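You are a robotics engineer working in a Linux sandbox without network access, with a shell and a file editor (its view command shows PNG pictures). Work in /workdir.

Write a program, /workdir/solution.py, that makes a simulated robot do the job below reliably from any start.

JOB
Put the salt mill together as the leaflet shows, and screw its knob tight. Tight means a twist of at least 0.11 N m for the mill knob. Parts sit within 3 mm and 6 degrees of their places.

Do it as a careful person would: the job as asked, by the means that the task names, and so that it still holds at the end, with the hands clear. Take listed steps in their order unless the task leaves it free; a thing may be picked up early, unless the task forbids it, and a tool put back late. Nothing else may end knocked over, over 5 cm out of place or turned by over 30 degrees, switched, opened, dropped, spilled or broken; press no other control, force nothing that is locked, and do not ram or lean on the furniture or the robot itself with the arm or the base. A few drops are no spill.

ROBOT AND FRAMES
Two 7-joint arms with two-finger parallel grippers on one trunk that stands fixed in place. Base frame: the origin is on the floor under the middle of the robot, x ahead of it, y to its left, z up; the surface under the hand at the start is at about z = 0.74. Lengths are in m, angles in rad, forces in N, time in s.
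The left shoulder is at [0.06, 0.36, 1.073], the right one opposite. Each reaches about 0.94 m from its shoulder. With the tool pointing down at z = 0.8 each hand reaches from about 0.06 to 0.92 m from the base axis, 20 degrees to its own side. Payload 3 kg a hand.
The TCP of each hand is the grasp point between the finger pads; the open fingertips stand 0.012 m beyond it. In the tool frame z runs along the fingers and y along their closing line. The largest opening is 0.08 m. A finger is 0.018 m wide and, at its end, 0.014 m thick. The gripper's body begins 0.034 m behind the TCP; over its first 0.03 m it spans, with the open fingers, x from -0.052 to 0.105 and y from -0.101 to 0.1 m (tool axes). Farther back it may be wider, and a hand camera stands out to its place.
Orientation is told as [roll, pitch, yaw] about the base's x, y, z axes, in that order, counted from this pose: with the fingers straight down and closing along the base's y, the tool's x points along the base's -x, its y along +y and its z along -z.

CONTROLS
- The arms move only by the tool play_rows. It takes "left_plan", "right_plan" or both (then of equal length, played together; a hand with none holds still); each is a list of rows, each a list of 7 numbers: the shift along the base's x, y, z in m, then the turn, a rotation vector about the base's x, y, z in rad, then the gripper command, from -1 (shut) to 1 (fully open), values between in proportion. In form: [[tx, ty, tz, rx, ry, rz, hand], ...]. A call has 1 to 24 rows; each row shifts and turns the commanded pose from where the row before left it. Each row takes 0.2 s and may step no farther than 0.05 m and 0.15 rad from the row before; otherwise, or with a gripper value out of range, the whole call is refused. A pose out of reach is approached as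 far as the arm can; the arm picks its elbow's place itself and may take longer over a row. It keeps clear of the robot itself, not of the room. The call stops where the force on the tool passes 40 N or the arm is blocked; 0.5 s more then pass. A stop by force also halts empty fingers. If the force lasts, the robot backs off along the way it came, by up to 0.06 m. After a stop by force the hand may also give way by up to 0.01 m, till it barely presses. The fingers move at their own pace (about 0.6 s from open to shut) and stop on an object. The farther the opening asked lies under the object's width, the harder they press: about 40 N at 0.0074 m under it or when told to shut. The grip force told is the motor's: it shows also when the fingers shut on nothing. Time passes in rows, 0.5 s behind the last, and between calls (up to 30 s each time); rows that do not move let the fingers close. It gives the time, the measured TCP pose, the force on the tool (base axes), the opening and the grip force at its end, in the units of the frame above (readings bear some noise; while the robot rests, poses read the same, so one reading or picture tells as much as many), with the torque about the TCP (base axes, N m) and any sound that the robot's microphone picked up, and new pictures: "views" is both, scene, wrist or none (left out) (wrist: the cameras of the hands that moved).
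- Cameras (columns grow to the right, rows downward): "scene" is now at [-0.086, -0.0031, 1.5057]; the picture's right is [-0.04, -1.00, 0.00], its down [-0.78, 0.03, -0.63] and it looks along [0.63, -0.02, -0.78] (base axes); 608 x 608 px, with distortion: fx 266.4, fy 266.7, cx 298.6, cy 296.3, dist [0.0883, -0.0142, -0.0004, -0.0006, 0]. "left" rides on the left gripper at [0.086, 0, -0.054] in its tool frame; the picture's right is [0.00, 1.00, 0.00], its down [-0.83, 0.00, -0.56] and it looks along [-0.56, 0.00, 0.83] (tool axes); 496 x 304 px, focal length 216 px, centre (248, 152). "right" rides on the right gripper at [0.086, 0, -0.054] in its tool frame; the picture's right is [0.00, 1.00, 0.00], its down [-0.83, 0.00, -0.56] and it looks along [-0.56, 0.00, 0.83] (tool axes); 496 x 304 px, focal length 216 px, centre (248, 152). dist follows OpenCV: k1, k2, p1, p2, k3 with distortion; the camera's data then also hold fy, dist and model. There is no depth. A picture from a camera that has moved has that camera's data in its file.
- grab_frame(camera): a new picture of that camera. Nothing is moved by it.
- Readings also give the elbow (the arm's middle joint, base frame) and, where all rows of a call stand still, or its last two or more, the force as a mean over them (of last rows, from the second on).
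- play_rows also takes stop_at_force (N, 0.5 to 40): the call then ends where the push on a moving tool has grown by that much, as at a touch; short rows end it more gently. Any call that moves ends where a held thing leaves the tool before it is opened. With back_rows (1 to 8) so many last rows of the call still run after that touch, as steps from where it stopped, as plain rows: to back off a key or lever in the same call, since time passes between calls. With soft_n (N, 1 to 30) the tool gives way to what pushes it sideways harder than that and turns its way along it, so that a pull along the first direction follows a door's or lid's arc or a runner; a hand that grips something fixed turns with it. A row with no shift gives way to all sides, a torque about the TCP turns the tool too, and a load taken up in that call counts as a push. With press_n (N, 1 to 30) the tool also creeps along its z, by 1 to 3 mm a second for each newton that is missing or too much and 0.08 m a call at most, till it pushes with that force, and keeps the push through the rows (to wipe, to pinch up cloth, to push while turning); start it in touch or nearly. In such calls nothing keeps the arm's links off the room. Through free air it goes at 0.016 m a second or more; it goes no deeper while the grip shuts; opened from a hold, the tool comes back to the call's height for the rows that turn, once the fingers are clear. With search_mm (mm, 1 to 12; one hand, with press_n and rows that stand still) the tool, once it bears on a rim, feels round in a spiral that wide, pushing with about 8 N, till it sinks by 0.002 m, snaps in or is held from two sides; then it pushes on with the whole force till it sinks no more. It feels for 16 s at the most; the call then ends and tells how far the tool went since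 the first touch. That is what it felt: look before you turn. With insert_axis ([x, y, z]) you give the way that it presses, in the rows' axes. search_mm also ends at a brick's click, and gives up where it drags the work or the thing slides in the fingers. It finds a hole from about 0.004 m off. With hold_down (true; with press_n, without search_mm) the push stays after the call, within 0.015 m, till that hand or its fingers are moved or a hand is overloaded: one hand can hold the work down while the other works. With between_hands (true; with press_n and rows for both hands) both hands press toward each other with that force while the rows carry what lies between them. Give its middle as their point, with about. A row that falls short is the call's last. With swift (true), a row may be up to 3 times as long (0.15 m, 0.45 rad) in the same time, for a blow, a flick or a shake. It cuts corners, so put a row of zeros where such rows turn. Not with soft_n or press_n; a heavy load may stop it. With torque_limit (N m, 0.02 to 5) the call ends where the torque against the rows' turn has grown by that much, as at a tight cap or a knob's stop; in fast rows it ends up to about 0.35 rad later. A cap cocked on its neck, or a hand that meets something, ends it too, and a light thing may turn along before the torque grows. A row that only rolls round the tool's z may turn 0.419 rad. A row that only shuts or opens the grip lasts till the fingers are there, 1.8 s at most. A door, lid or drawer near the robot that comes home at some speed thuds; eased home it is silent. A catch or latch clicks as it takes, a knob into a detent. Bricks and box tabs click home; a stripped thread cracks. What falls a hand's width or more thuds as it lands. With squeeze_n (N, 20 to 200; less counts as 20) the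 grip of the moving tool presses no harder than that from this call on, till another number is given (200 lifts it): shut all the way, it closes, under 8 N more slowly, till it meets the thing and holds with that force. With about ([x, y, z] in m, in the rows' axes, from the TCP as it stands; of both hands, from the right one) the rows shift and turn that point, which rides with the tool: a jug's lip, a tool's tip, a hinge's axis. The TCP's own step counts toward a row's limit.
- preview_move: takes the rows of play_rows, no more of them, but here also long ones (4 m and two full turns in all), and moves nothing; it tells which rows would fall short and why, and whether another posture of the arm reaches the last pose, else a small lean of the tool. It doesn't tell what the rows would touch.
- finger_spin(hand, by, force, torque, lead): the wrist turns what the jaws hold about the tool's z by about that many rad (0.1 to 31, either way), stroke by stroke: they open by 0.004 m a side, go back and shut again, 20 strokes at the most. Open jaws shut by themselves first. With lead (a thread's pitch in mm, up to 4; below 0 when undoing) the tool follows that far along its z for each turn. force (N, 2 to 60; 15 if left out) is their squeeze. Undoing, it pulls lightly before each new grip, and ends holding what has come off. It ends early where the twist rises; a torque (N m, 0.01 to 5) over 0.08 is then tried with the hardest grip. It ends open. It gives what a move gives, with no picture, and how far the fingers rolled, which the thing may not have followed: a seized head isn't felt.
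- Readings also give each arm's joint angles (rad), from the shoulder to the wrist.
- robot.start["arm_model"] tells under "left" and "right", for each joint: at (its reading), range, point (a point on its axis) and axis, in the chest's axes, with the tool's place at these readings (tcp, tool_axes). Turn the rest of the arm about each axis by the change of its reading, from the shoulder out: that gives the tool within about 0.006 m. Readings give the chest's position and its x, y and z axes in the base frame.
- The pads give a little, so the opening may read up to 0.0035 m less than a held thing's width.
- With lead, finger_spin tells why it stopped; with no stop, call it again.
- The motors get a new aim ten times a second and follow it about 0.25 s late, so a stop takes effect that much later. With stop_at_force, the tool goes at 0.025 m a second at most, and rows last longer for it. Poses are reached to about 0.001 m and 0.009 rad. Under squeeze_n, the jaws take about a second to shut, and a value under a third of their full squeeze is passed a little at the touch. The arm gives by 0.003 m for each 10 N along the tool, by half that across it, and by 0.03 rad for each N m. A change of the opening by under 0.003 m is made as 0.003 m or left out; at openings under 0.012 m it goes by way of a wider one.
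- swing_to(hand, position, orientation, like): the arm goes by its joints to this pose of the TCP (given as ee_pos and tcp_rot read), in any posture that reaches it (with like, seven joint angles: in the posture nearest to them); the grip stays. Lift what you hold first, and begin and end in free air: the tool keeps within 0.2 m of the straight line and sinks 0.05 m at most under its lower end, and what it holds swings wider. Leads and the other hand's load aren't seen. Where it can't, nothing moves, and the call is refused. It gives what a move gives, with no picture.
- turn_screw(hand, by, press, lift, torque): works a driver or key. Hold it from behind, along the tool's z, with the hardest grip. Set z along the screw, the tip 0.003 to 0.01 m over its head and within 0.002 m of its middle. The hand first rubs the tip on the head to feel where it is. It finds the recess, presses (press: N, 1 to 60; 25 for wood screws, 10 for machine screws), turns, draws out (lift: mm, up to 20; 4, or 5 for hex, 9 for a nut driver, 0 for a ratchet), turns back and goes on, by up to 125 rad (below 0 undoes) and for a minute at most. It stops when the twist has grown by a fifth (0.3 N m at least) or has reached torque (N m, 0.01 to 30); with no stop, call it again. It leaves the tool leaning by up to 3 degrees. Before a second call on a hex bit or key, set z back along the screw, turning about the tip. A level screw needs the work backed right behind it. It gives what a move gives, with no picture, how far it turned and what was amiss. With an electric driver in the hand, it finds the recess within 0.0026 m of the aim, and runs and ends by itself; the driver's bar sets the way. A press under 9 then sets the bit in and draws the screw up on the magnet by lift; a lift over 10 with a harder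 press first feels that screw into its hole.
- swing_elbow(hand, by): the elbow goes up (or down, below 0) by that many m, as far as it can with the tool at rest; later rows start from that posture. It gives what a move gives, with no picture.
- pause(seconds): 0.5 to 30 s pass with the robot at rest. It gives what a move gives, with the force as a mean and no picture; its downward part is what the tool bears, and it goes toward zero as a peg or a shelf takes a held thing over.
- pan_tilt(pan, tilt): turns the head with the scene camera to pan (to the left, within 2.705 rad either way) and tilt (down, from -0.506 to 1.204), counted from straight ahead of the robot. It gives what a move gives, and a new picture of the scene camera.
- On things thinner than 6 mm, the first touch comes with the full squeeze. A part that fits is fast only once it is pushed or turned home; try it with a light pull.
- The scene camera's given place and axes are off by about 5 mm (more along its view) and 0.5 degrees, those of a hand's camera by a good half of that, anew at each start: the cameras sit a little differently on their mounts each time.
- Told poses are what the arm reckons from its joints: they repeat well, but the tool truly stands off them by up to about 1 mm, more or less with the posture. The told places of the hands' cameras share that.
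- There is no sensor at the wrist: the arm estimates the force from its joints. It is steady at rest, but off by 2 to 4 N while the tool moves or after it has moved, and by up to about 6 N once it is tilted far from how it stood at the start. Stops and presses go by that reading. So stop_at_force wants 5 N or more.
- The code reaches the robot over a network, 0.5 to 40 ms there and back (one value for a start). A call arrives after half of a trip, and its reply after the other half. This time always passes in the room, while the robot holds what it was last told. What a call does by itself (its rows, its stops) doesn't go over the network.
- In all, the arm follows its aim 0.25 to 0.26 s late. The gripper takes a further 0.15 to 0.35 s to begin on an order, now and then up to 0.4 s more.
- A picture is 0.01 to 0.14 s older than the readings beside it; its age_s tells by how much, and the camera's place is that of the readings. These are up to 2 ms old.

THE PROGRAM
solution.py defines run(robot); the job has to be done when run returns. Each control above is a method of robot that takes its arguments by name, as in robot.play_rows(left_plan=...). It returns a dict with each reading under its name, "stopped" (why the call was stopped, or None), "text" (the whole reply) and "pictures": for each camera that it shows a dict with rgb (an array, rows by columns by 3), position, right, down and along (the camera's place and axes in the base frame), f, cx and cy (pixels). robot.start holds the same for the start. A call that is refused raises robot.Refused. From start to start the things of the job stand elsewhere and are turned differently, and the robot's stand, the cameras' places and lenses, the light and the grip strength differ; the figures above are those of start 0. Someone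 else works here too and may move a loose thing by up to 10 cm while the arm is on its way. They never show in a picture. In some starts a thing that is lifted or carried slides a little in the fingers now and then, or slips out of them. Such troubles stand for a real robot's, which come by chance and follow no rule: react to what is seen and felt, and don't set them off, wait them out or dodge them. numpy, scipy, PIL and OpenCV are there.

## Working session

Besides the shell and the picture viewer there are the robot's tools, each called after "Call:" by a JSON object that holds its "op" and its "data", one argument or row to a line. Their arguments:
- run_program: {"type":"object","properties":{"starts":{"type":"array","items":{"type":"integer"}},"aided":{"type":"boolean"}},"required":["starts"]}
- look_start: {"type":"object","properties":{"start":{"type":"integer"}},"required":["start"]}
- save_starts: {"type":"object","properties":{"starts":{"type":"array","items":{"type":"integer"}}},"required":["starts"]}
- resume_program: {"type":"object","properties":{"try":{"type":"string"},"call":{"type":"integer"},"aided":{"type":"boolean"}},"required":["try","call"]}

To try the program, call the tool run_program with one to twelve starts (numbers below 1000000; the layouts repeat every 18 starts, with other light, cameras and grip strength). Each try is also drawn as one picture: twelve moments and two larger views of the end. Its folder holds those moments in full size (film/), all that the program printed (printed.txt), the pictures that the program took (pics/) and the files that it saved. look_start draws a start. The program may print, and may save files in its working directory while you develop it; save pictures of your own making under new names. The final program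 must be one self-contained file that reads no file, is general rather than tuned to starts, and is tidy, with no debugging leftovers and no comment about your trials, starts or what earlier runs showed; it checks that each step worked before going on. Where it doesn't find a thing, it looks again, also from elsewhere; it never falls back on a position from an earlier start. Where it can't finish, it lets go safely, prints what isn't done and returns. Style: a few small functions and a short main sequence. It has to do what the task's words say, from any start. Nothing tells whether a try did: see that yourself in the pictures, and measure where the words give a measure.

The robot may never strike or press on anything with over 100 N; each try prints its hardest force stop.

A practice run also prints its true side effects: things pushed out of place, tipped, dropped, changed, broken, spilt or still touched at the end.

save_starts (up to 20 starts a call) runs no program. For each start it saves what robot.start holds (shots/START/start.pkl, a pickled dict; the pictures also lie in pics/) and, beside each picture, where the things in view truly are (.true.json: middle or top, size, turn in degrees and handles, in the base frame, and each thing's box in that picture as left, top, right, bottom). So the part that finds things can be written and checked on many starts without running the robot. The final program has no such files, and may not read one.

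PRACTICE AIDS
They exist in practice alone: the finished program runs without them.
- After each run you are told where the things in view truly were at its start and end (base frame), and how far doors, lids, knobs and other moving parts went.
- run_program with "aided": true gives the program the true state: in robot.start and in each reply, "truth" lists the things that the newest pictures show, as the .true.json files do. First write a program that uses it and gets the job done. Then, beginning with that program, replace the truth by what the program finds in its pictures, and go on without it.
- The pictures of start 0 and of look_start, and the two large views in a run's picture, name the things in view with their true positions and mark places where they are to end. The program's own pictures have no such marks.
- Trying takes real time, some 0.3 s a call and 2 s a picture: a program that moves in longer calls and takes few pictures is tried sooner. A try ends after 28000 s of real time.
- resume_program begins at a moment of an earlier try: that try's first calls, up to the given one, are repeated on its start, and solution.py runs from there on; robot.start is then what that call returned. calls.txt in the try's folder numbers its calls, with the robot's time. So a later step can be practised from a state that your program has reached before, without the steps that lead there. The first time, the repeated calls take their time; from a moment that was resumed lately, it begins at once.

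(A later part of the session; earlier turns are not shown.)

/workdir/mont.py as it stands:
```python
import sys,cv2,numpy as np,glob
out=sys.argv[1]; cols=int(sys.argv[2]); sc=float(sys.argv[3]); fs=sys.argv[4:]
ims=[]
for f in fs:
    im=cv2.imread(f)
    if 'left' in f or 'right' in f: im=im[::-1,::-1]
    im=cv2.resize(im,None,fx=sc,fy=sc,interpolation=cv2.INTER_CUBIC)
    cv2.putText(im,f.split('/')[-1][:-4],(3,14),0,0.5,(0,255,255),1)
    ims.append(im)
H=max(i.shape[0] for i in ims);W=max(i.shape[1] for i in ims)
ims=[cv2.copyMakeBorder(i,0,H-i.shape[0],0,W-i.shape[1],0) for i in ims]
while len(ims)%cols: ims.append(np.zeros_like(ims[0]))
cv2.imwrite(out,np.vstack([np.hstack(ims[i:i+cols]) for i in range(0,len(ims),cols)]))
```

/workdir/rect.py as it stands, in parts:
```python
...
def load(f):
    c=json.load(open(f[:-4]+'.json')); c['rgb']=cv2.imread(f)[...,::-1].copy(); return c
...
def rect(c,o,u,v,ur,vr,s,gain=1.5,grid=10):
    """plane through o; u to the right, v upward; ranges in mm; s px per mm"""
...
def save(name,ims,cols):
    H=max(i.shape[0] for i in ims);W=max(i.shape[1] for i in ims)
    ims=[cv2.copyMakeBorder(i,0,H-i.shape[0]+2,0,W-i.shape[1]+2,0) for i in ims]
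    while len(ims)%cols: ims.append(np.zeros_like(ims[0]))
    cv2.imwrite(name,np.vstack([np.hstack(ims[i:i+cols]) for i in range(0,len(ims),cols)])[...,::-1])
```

Call:
{"op": "run_program", "data": {
  "starts": [10],
  "aided": true
}}

```text
start 10: the program ran to its end; ended at 272 s after 246 calls; force stops 0; side effects: mill knob is still touched; picture: runs/005_start10/film.png
truly, at the start (base frame, m): mill foot middle [0.615, 0.029, 0.821], turned 0.0 degrees; grinding cone middle [0.535, -0.024, 0.749], turned 56.0 degrees; grinding ring middle [0.629, -0.126, 0.75], turned -52.0 degrees; mill spring middle [0.627, 0.192, 0.749], turned -73.0 degrees; mill housing middle [0.735, -0.185, 0.765], turned -4.0 degrees; clear barrel middle [0.734, 0.026, 0.77], turned 68.0 degrees; barrel plate middle [0.621, -0.373, 0.747], turned 104.0 degrees; mill head middle [0.756, 0.251, 0.753], turned 105.0 degrees; mill knob middle [0.574, -0.279, 0.749], turned -118.0 degrees; salt mill leaflet middle [0.919, -0.061, 0.873], turned -88.0 degrees
truly, at the end (base frame, m): mill foot middle [0.615, 0.029, 0.821], turned 0.0 degrees; grinding ring middle [0.615, 0.029, 0.764], turned -39.0 degrees; mill housing middle [0.616, 0.029, 0.808], turned -19.0 degrees; clear barrel middle [0.616, 0.03, 0.868], turned 69.0 degrees; barrel plate middle [0.615, 0.03, 0.899], turned 106.0 degrees; mill head middle [0.756, 0.251, 0.753], turned 105.0 degrees; mill knob middle [0.616, 0.03, 0.916], turned -113.0 degrees; salt mill leaflet middle [0.919, -0.061, 0.873], turned -88.0 degrees
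], 'yaw': 106.0, 'tilt': 0, 'foot_top_z': [0.892, 0.907]} {'name': 'mill foot', 'centre': [0.615, 0.029, 0.821], 'size': [0.074, 0.074, 0.163], 'yaw': 0.0, 'tilt': 0, 'foot_top_z': [0.74, 0.903]}
mill head 0.0 0.1 [0.6824, 0.141, 0.9818] {'name': 'mill head', 'centre': [0.756, 0.251, 0.753], 'size': [0.058, 0.058, 0.026], 'yaw': 105.0, 'tilt': 0, 'foot_top_z': [0.74, 0.766]}
 above {'name': 'mill head', 'centre': [0.756, 0.251, 0.753], 'size': [0.058, 0.058, 0.026], 'yaw': 105.0, 'tilt': 0, 'foot_top_z': [0.74, 0.766]} {'name': 'mill foot', 'centre': [0.615, 0.029, 0.821], 'size': [0.074, 0.074, 0.163], 'yaw': 0.0, 'tilt': 0, 'foot_top_z': [0.74, 0.903]}
STOP stopped in row 3 (right hand): the force on the tool changed by as much as was asked; the commanded pose now lies on the row's line, as far along as the tool got
 down [0.6147, 0.0295, 0.9188] [0.3, -2.7, 1.6] stopped in row 3 (right hand): the force on the tool changed by as much as was asked; the commanded pose now lies on the row's line, as far along as the tool got
 in {'name': 'mill head', 'centre': [0.756, 0.251, 0.753], 'size': [0.058, 0.058, 0.026], 'yaw': 105.0, 'tilt': 0, 'foot_top_z': [0.74, 0.766]}
['clock: 240.5']
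['clock: 241.5']
 end {'name': 'mill head', 'centre': [0.756, 0.251, 0.753], 'size': [0.058, 0.058, 0.026], 'yaw': 105.0, 'tilt': 0, 'foot_top_z': [0.74, 0.766]} {'name': 'mill foot', 'centre': [0.615, 0.029, 0.821], 'size': [0.074, 0.074, 0.163], 'yaw': 0.0, 'tilt': 0, 'foot_top_z': [0.74, 0.903]}
mill knob 0.0238 22.0 [0.5738, -0.2792, 0.7532] {'name': 'mill knob', 'centre': [0.575, -0.278, 0.749], 'size': [0.026, 0.026, 0.018], 'yaw': -113.0, 'tilt': 0, 'foot_top_z': [0.74, 0.759]}
 above {'name': 'mill knob', 'centre': [0.616, 0.03, 0.917], 'size': [0.026, 0.026, 0.018], 'yaw': -113.0, 'tilt': 1, 'foot_top_z': [0.908, 0.927]} {'name': 'mill foot', 'centre': [0.615, 0.029, 0.821], 'size': [0.074, 0.074, 0.163], 'yaw': 0.0, 'tilt': 0, 'foot_top_z': [0.74, 0.903]}
STOP stopped in row 3 (right hand): the force on the tool changed by as much as was asked; the commanded pose now lies on the row's line, as far along as the tool got
 down [0.6157, 0.0295, 0.9201] [-1.8, -0.2, 1.5] stopped in row 3 (right hand): the force on the tool changed by as much as was asked; the commanded pose now lies on the row's line, as far along as the tool got
 in {'name': 'mill knob', 'centre': [0.616, 0.03, 0.916], 'size': [0.026, 0.026, 0.018], 'yaw': -113.0, 'tilt': 0, 'foot_top_z': [0.907, 0.926]}
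```

```bash
cd /workdir; sed -e "s/'name': //g; s/'size': \[[^]]*\], //g; s/'centre': //g; s/the force on the tool changed.*/FORCE/" runs/005_start10/printed.txt | head -48 | cut -c1-220; ls runs/005_start10/pics/*left.png | wc -l; python3 - <<'E'
from rect import *
import glob
fs=sorted(glob.glob('runs/005_start10/pics/*left.png'))[1:]
ims=[rect(load(f),[0.615,0.029,0.74],[-1,0,0],[0,0,1],(-45,45),(-25,210),2.6,grid=0) for f in fs[:18]]
save('v/a.png',ims,9)
E
```

```text
grinding cone 0.0254 21.0 [0.5346, -0.0241, 0.7533] {'grinding cone', [0.535, -0.023, 0.75], 'yaw': 56.0, 'tilt': 0, 'foot_top_z': [0.74, 0.759]}
 above {'grinding cone', [0.615, 0.03, 0.917], 'yaw': 90.0, 'tilt': 0, 'foot_top_z': [0.908, 0.927]} {'mill foot', [0.615, 0.029, 0.821], 'yaw': 0.0, 'tilt': 0, 'foot_top_z': [0.74, 0.903]}
 down [0.6147, 0.0292, 0.8748] [-1.0, -2.3, 0.5] None
 in {'grinding cone', [0.615, 0.03, 0.871], 'yaw': 91.0, 'tilt': 1, 'foot_top_z': [0.861, 0.881]}
['clock: 33.1']
['clock: 34.1']
 end {'grinding cone', [0.615, 0.029, 0.763], 'yaw': 87.0, 'tilt': 0, 'foot_top_z': [0.754, 0.773]} {'mill foot', [0.615, 0.029, 0.821], 'yaw': 0.0, 'tilt': 0, 'foot_top_z': [0.74, 0.903]}
grinding ring 0.0394 22.7 [0.629, -0.1263, 0.7534] {'grinding ring', [0.629, -0.125, 0.75], 'yaw': -52.0, 'tilt': 0, 'foot_top_z': [0.74, 0.76]}
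 above {'grinding ring', [0.615, 0.03, 0.918], 'yaw': -52.0, 'tilt': 1, 'foot_top_z': [0.908, 0.929]} {'mill foot', [0.615, 0.029, 0.821], 'yaw': 0.0, 'tilt': 0, 'foot_top_z': [0.74, 0.903]}
 down [0.6152, 0.0292, 0.8737] [-1.3, -1.5, 0.9] None
 in {'grinding ring', [0.615, 0.03, 0.87], 'yaw': -52.0, 'tilt': 0, 'foot_top_z': [0.86, 0.88]}
['clock: 67.7', 'heard: thud']
['clock: 68.7']
 end {'grinding ring', [0.614, 0.028, 0.764], 'yaw': -38.0, 'tilt': 0, 'foot_top_z': [0.754, 0.774]} {'mill foot', [0.615, 0.029, 0.821], 'yaw': 0.0, 'tilt': 0, 'foot_top_z': [0.74, 0.903]}
mill spring 0.0119 21.7 [0.6275, 0.1919, 0.7542] {'mill spring', [0.626, 0.192, 0.75], 'yaw': -77.0, 'tilt': 0, 'foot_top_z': [0.74, 0.759]}
 above {'mill spring', [0.614, 0.03, 0.917], 'yaw': -111.0, 'tilt': 0, 'foot_top_z': [0.908, 0.927]} {'mill foot', [0.615, 0.029, 0.821], 'yaw': 0.0, 'tilt': 0, 'foot_top_z': [0.74, 0.903]}
 down [0.6145, 0.0286, 0.8734] [-1.2, -2.1, 0.3] None
 in {'mill spring', [0.613, 0.03, 0.869], 'yaw': -112.0, 'tilt': 0, 'foot_top_z': [0.859, 0.879]}
['clock: 106.7', 'heard: thud']
['clock: 107.7']
 end {'mill spring', [0.616, 0.029, 0.782], 'yaw': -130.0, 'tilt': 0, 'foot_top_z': [0.773, 0.792]} {'mill foot', [0.615, 0.029, 0.821], 'yaw': 0.0, 'tilt': 0, 'foot_top_z': [0.74, 0.903]}
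mill housing 0.0559 22.2 [0.7356, -0.1848, 0.7804] {'mill housing', [0.743, -0.184, 0.765], 'yaw': -10.0, 'tilt': 0, 'foot_top_z': [0.74, 0.79]}
 above {'mill housing', [0.622, 0.031, 0.932], 'yaw': -10.0, 'tilt': 0, 'foot_top_z': [0.907, 0.957]} {'mill foot', [0.615, 0.029, 0.821], 'yaw': 0.0, 'tilt': 0, 'foot_top_z': [0.74, 0.903]}
STOP stopped in row 14 (right hand): FORCE
 down [0.6162, 0.0298, 0.9041] [0.1, -2.1, 0.7] stopped in row 14 (right hand): FORCE
 in {'mill housing', [0.623, 0.031, 0.889], 'yaw': -10.0, 'tilt': 1, 'foot_top_z': [0.863, 0.914]}
['clock: 142.0']
['clock: 143.0']
 end {'mill housing', [0.616, 0.029, 0.808], 'yaw': -18.0, 'tilt': 34, 'foot_top_z': [0.766, 0.849]} {'mill foot', [0.615, 0.029, 0.821], 'yaw': 0.0, 'tilt': 0, 'foot_top_z': [0.74, 0.903]}
clear barrel 0.048 22.4 [0.7341, 0.0263, 0.79] {'clear barrel', [0.734, 0.027, 0.77], 'yaw': 68.0, 'tilt': 0, 'foot_top_z': [0.74, 0.8]}
 above {'clear barrel', [0.616, 0.03, 0.938], 'yaw': 68.0, 'tilt': 0, 'foot_top_z': [0.908, 0.968]} {'mill foot', [0.615, 0.029, 0.821], 'yaw': 0.0, 'tilt': 0, 'foot_top_z': [0.74, 0.903]}
STOP stopped in row 20 (right hand): FORCE
 down [0.6156, 0.0283, 0.8881] [-2.4, -1.8, 1.3] stopped in row 20 (right hand): FORCE
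 in {'clear barrel', [0.616, 0.029, 0.868], 'yaw': 68.0, 'tilt': 0, 'foot_top_z': [0.838, 0.898]}
['clock: 178.3']
['clock: 179.3']
 end {'clear barrel', [0.616, 0.03, 0.868], 'yaw': 68.0, 'tilt': 1, 'foot_top_z': [0.838, 0.899]} {'mill foot', [0.615, 0.029, 0.821], 'yaw': 0.0, 'tilt': 0, 'foot_top_z': [0.74, 0.903]}
barrel plate 0.0506 21.9 [0.6204, -0.3731, 0.7542] {'barrel plate', [0.62, -0.372, 0.748], 'yaw': 105.0, 'tilt': 0, 'foot_top_z': [0.74, 0.755]}
 above {'barrel plate', [0.614, 0.03, 0.916], 'yaw': 105.0, 'tilt': 0, 'foot_top_z': [0.908, 0.923]} {'mill foot', [0.615, 0.029, 0.821], 'yaw': 0.0, 'tilt': 0, 'foot_top_z': [0.74, 0.903]}
STOP stopped in row 7 (right hand): FORCE
 down [0.6153, 0.0288, 0.906] [-0.7, -1.1, 2.5] stopped in row 7 (right hand): FORCE
 in {'barrel plate', [0.615, 0.03, 0.9], 'yaw': 105.0, 'tilt': 0, 'foot_top_z': [0.892, 0.907]}
['clock: 209.1']
['clock: 210.1']
 end {'barrel plate', [0.615, 0.03, 0.9], 'yaw': 106.0, 'tilt': 0, 'foot_top_z': [0.892, 0.907]} {'mill foot', [0.615, 0.029, 0.821], 'yaw': 0.0, 'tilt': 0, 'foot_top_z': [0.74, 0.903]}
mill head 0.0 0.1 [0.6824, 0.141, 0.9818] {'mill head', [0.756, 0.251, 0.753], 'yaw': 105.0, 'tilt': 0, 'foot_top_z': [0.74, 0.766]}
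 above {'mill head', [0.756, 0.251, 0.753], 'yaw': 105.0, 'tilt': 0, 'foot_top_z': [0.74, 0.766]} {'mill foot', [0.615, 0.029, 0.821], 'yaw': 0.0, 'tilt': 0, 'foot_top_z': [0.74, 0.903]}
STOP stopped in row 3 (right hand): FORCE
24
```

View /workdir/v/a.png

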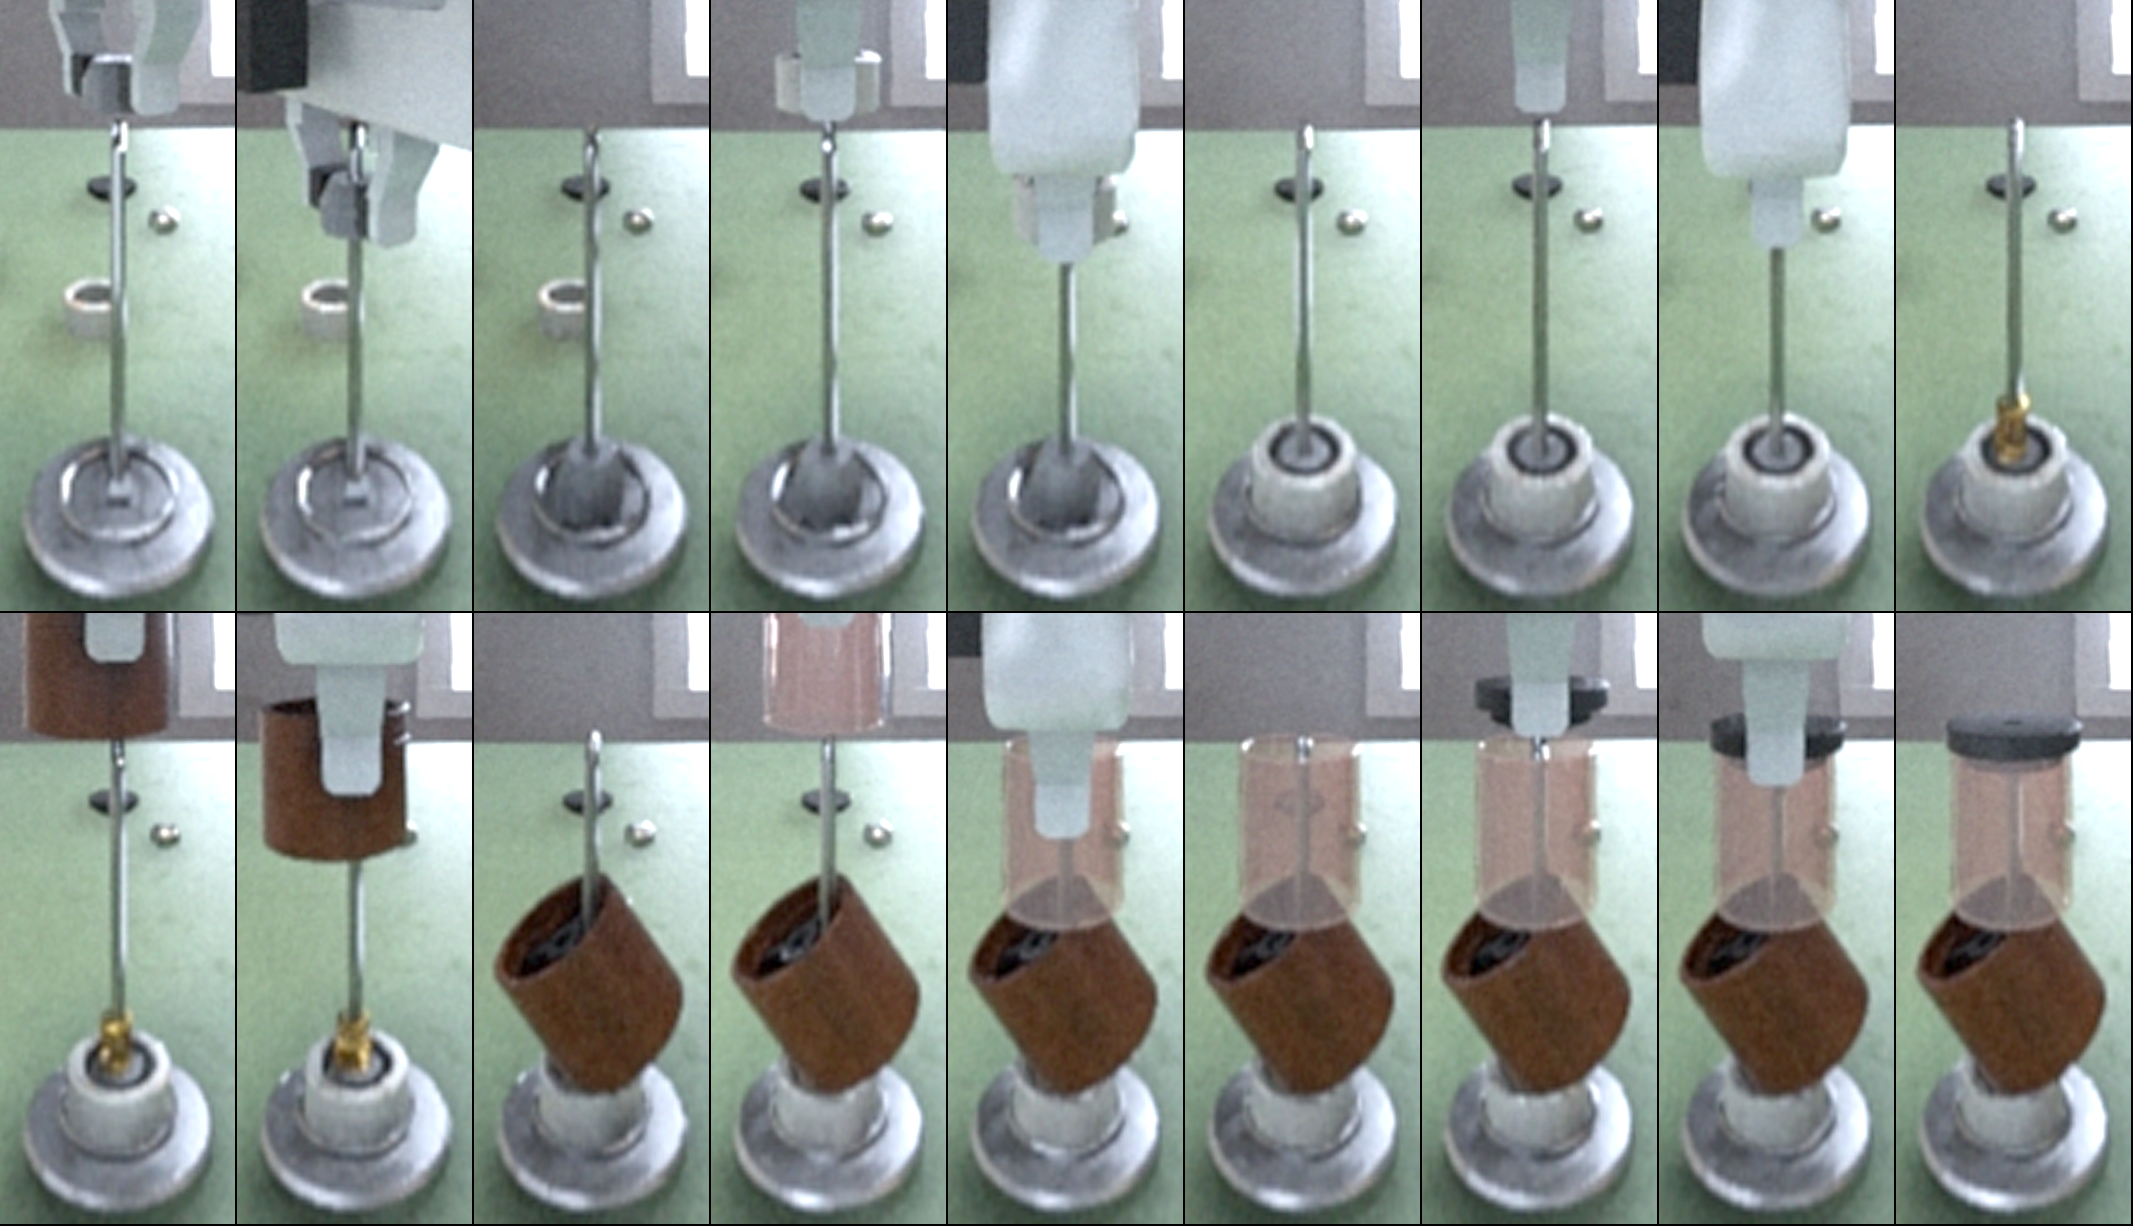

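```bash
cd /workdir; ls runs/005_start10/pics/*right.png | tr '\n' ' ' | sed 's/runs.005_start10.pics.//g'; python3 mont.py v/a.png 3 1.2 $(ls runs/005_start10/pics/*right.png | sed -n '2,4p;8,13p'); sed -n 1,12p runs/005_start10/calls.txt | cut -c1-200
```

```text
000_right.png 006_right.png 021_right.png 029_right.png 044_right.png 059_right.png 067_right.png 082_right.png 097_right.png 105_right.png 120_right.png 134_right.png 142_right.png 156_right.png 170_right.png 178_right.png 192_right.png 202_right.png 207_right.png 220_right.png 234_right.png 242_right.png 255_right.png 268_right.png 275_right.png 1 1.7 s play_rows
2 3.8 s play_rows
3 5.7 s play_rows
4 6.8 s play_rows
5 6.8 s grab_frame
6 7.5 s play_rows
7 8.5 s pause
8 9.2 s play_rows
9 10.2 s pause
10 10.9 s play_rows
11 12.2 s play_rows
12 13.2 s pause
```

View /workdir/v/a.png

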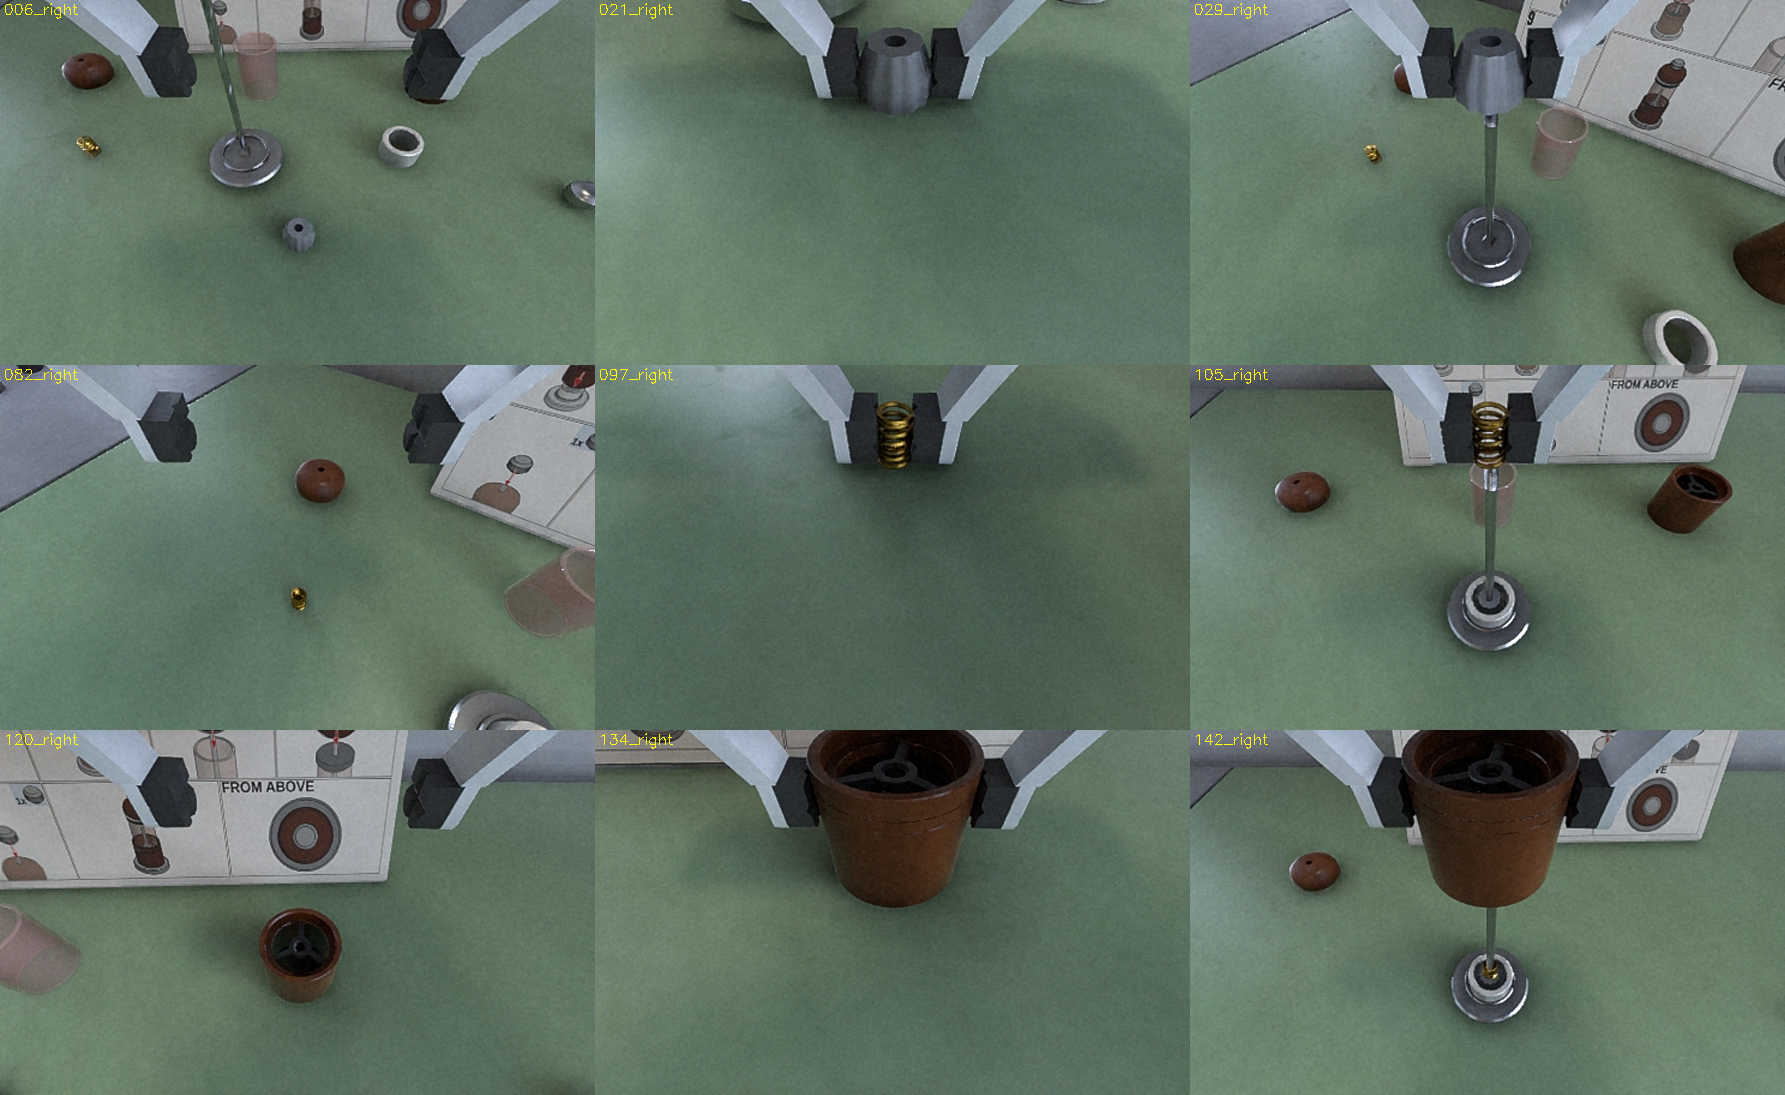

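```bash
cd /workdir; cat > kin.py <<'E'
import numpy as np, math, pickle, json
from scipy.spatial.transform import Rotation as Rot
def skew(a): return np.array([[0,-a[2],a[1]],[a[2],0,-a[0]],[-a[1],a[0],0]])
class Chain:
    def __init__(s,start,h):
        m=start['arm_model'][h]; c=np.array(start['chest position'])
        s.at=np.array(m['at']); s.lo,s.hi=np.array(m['range']).T
        s.ax=np.array(m['axis']); s.ax/=np.linalg.norm(s.ax,axis=1)[:,None]
        s.pt=np.array(m['point'])+c; s.tcp=np.array(m['tcp'])+c
        s.R=Rot.from_matrix(np.array(m['tool_axes']).T).as_matrix()
        s.K=np.array([skew(a) for a in s.ax]); s.K2=s.K@s.K
    def fk(s,q):
        d=q-s.at; Rs=np.eye(3)+np.sin(d)[:,None,None]*s.K+(1-np.cos(d))[:,None,None]*s.K2
        R=np.eye(3); t=np.zeros(3); P=np.empty((7,3)); A=np.empty((7,3))
        for i in range(7):
            P[i]=R@s.pt[i]+t; A[i]=R@s.ax[i]
            R=R@Rs[i]; t=P[i]-R@s.pt[i]
        return R@s.tcp+t,R@s.R,P,A
    def ik(s,p,R,q,it=60):
        q=q.copy(); mid=(s.lo+s.hi)/2; half=(s.hi-s.lo)/2
        for k in range(it):
            p0,R0,P,A=s.fk(q)
            e=np.r_[p-p0,0.3*Rot.from_matrix(R@R0.T).as_rotvec()]
            J=np.vstack([np.cross(A,p0-P).T,0.3*A.T])
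            Ji=J.T@np.linalg.inv(J@J.T+1e-4*np.eye(6))
            u=(q-mid)/half
            g=-0.3*u**7; g[2]-=0.1*q[2]
            dq=Ji@e+(np.eye(7)-Ji@J)@g
            dq*=min(1,0.3/np.abs(dq).max())
            q=np.clip(q+dq,s.lo,s.hi)
            if np.abs(dq).max()<2e-3: break
        return q,np.linalg.norm(e)
def tool(az,tilt):
    u=np.array([math.cos(az),math.sin(az),0]); z=np.array([0,0,1.])
    X=math.cos(tilt)*u+math.sin(tilt)*z; Z=math.sin(tilt)*u-math.cos(tilt)*z
    return np.c_[X,np.cross(Z,X),Z]
E
python3 - <<'E'
from kin import *
st=pickle.load(open('shots/0/start.pkl','rb'))
c=Chain(st,'right')
np.set_printoptions(precision=2,suppress=True,linewidth=200)
for r in (0.45,0.6,0.75,0.85):
  for z in (0.757,0.95):
    print('reach',r,'z',z)
    p=np.array([0.06+r,-0.36,z])
    for az in range(90,451,30):
        # az: direction of the tool's x; 180 is the default pose
        q=c.at.copy(); q[6]=np.clip(-math.radians(az-180),-3.5,2)
        q,e=c.ik(np.array([0.06+min(r,0.7),-0.36,z]),tool(math.radians(az),0),q)
        for t in (0.2,0.4,0.6,0.785): q,e=c.ik(p if t>0.5 else np.array([0.06+min(r,0.7),-0.36,z]),tool(math.radians(az),t),q)
        m=np.minimum(q-c.lo,c.hi-q)
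        if e<2e-3 and az in (90,120,240,270,300,330,360,390): print('   ',az,q,'margin %.2f'%m.min(),m.argmin()+1)
E
```

```text
reach 0.45 z 0.757
    90 [-0.25  0.54  0.04  2.3   1.08  0.87  0.4 ] margin 0.73 4
    120 [-0.24  0.62  0.05  2.12  0.62  1.07  0.36] margin 0.91 4
    240 [ 0.24  0.62 -0.05  2.12 -0.62  1.07 -0.36] margin 0.91 4
    270 [ 0.26  0.54 -0.05  2.3  -1.08  0.87 -0.4 ] margin 0.73 4
    300 [ 0.2   0.47 -0.04  2.44 -1.69  0.71 -0.33] margin 0.60 4
reach 0.45 z 0.95
    90 [-0.22  0.04 -0.04  2.41  0.86  1.12  0.75] margin 0.62 4
    120 [-0.19  0.19 -0.04  2.18  0.56  1.4   0.54] margin 0.86 4
    240 [ 0.19  0.19  0.04  2.18 -0.56  1.4  -0.54] margin 0.86 4
    270 [ 0.22  0.04  0.04  2.41 -0.86  1.12 -0.75] margin 0.62 4
    300 [ 0.14 -0.11  0.04  2.62 -1.25  0.77 -0.91] margin 0.42 4
    330 [-0.06 -0.16  0.04  2.68 -1.83  0.35 -0.92] margin 0.35 4
    360 [-0.07 -0.02  0.07  2.94 -0.01 -0.56 -3.14] margin 0.01 6
    390 [ 1.24 -1.01 -1.7   2.67 -1.83  0.26 -2.61] margin 0.37 4
reach 0.6 z 0.757
    90 [-0.21  0.79  0.04  1.8   0.94  0.99  0.67] margin 0.94 2
    120 [-0.2   0.93  0.04  1.5   0.56  1.31  0.56] margin 0.79 2
    240 [ 0.21  0.93 -0.05  1.5  -0.56  1.31 -0.56] margin 0.79 2
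    270 [ 0.22  0.79 -0.05  1.8  -0.94  0.98 -0.67] margin 0.94 2
    300 [ 0.16  0.7  -0.06  1.99 -1.46  0.68 -0.66] margin 1.03 2
    330 [ 0.78  0.99 -0.6   2.22  0.41 -0.44 -2.5 ] margin 0.13 6
    390 [-0.48  0.9   0.23  2.12 -0.85 -0.57 -3.17] margin 0.01 6
reach 0.6 z 0.95
    90 [-0.21  0.41  0.01  1.9   0.84  1.19  0.9 ] margin 1.14 4
    120 [-0.21  0.6   0.03  1.56  0.55  1.56  0.69] margin 1.13 2
    240 [ 0.21  0.6  -0.04  1.56 -0.55  1.56 -0.69] margin 1.13 2
    270 [ 0.23  0.41 -0.04  1.9  -0.83  1.18 -0.91] margin 1.14 4
    300 [ 0.16  0.26 -0.04  2.15 -1.17  0.78 -1.07] margin 0.89 4
    330 [ 0.02  0.21 -0.04  2.23 -1.63  0.34 -1.13] margin 0.80 4
    360 [ 0.24  0.29 -0.3   2.46 -0.26 -0.39 -2.88] margin 0.19 6
    390 [-1.27  0.72  1.07  2.27 -1.25 -0.03 -2.9 ] margin 0.55 6
reach 0.75 z 0.757
    90 [-0.18  1.25  0.02  0.95  0.81  1.24  1.01] margin 0.48 2
    270 [ 0.19  1.24 -0.05  0.96 -0.78  1.23 -1.01] margin 0.48 2
    300 [ 0.14  1.02 -0.05  1.4  -1.16  0.74 -1.07] margin 0.71 2
    330 [ 0.03  0.97 -0.06  1.5  -1.66  0.32 -1.06] margin 0.75 2
    360 [ 0.12  1.06 -0.23  1.67 -0.35 -0.39 -2.67] margin 0.18 6
    390 [-0.77  1.35  0.77  1.53 -1.18  0.03 -3.18] margin 0.38 2
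reach 0.75 z 0.95
    90 [-0.18  0.89 -0.    1.11  0.79  1.39  1.14] margin 0.84 2
    270 [ 0.2   0.89 -0.04  1.12 -0.76  1.38 -1.15] margin 0.84 2
    300 [ 0.15  0.65 -0.04  1.56 -0.99  0.85 -1.32] margin 1.08 2
    330 [ 0.02  0.57 -0.04  1.73 -1.23  0.36 -1.54] margin 0.94 6
    360 [-0.13  0.61  0.03  1.81 -0.9  -0.09 -2.34] margin 0.49 6
    390 [-0.97  1.04  1.05  1.76 -1.    0.25 -3.22] margin 0.42 7
reach 0.85 z 0.757
    330 [ 0.02  1.3  -0.05  0.97 -1.09  0.38 -1.65] margin 0.43 2
    360 [-0.14  1.33  0.1   1.04 -0.75 -0.01 -2.54] margin 0.40 2
    390 [-0.57  1.61  0.97  1.   -0.84  0.3  -3.65] margin 0.00 7
reach 0.85 z 0.95
    300 [ 0.14  1.07 -0.04  0.87 -0.82  1.02 -1.59] margin 0.66 2
    330 [ 0.05  0.88 -0.05  1.26 -0.87  0.46 -1.9 ] margin 0.85 2
    360 [-0.2   0.89  0.22  1.37 -0.58  0.14 -2.73] margin 0.71 6
    390 [-0.71  1.24  1.05  1.26 -0.83  0.44 -3.47] margin 0.18 7
```

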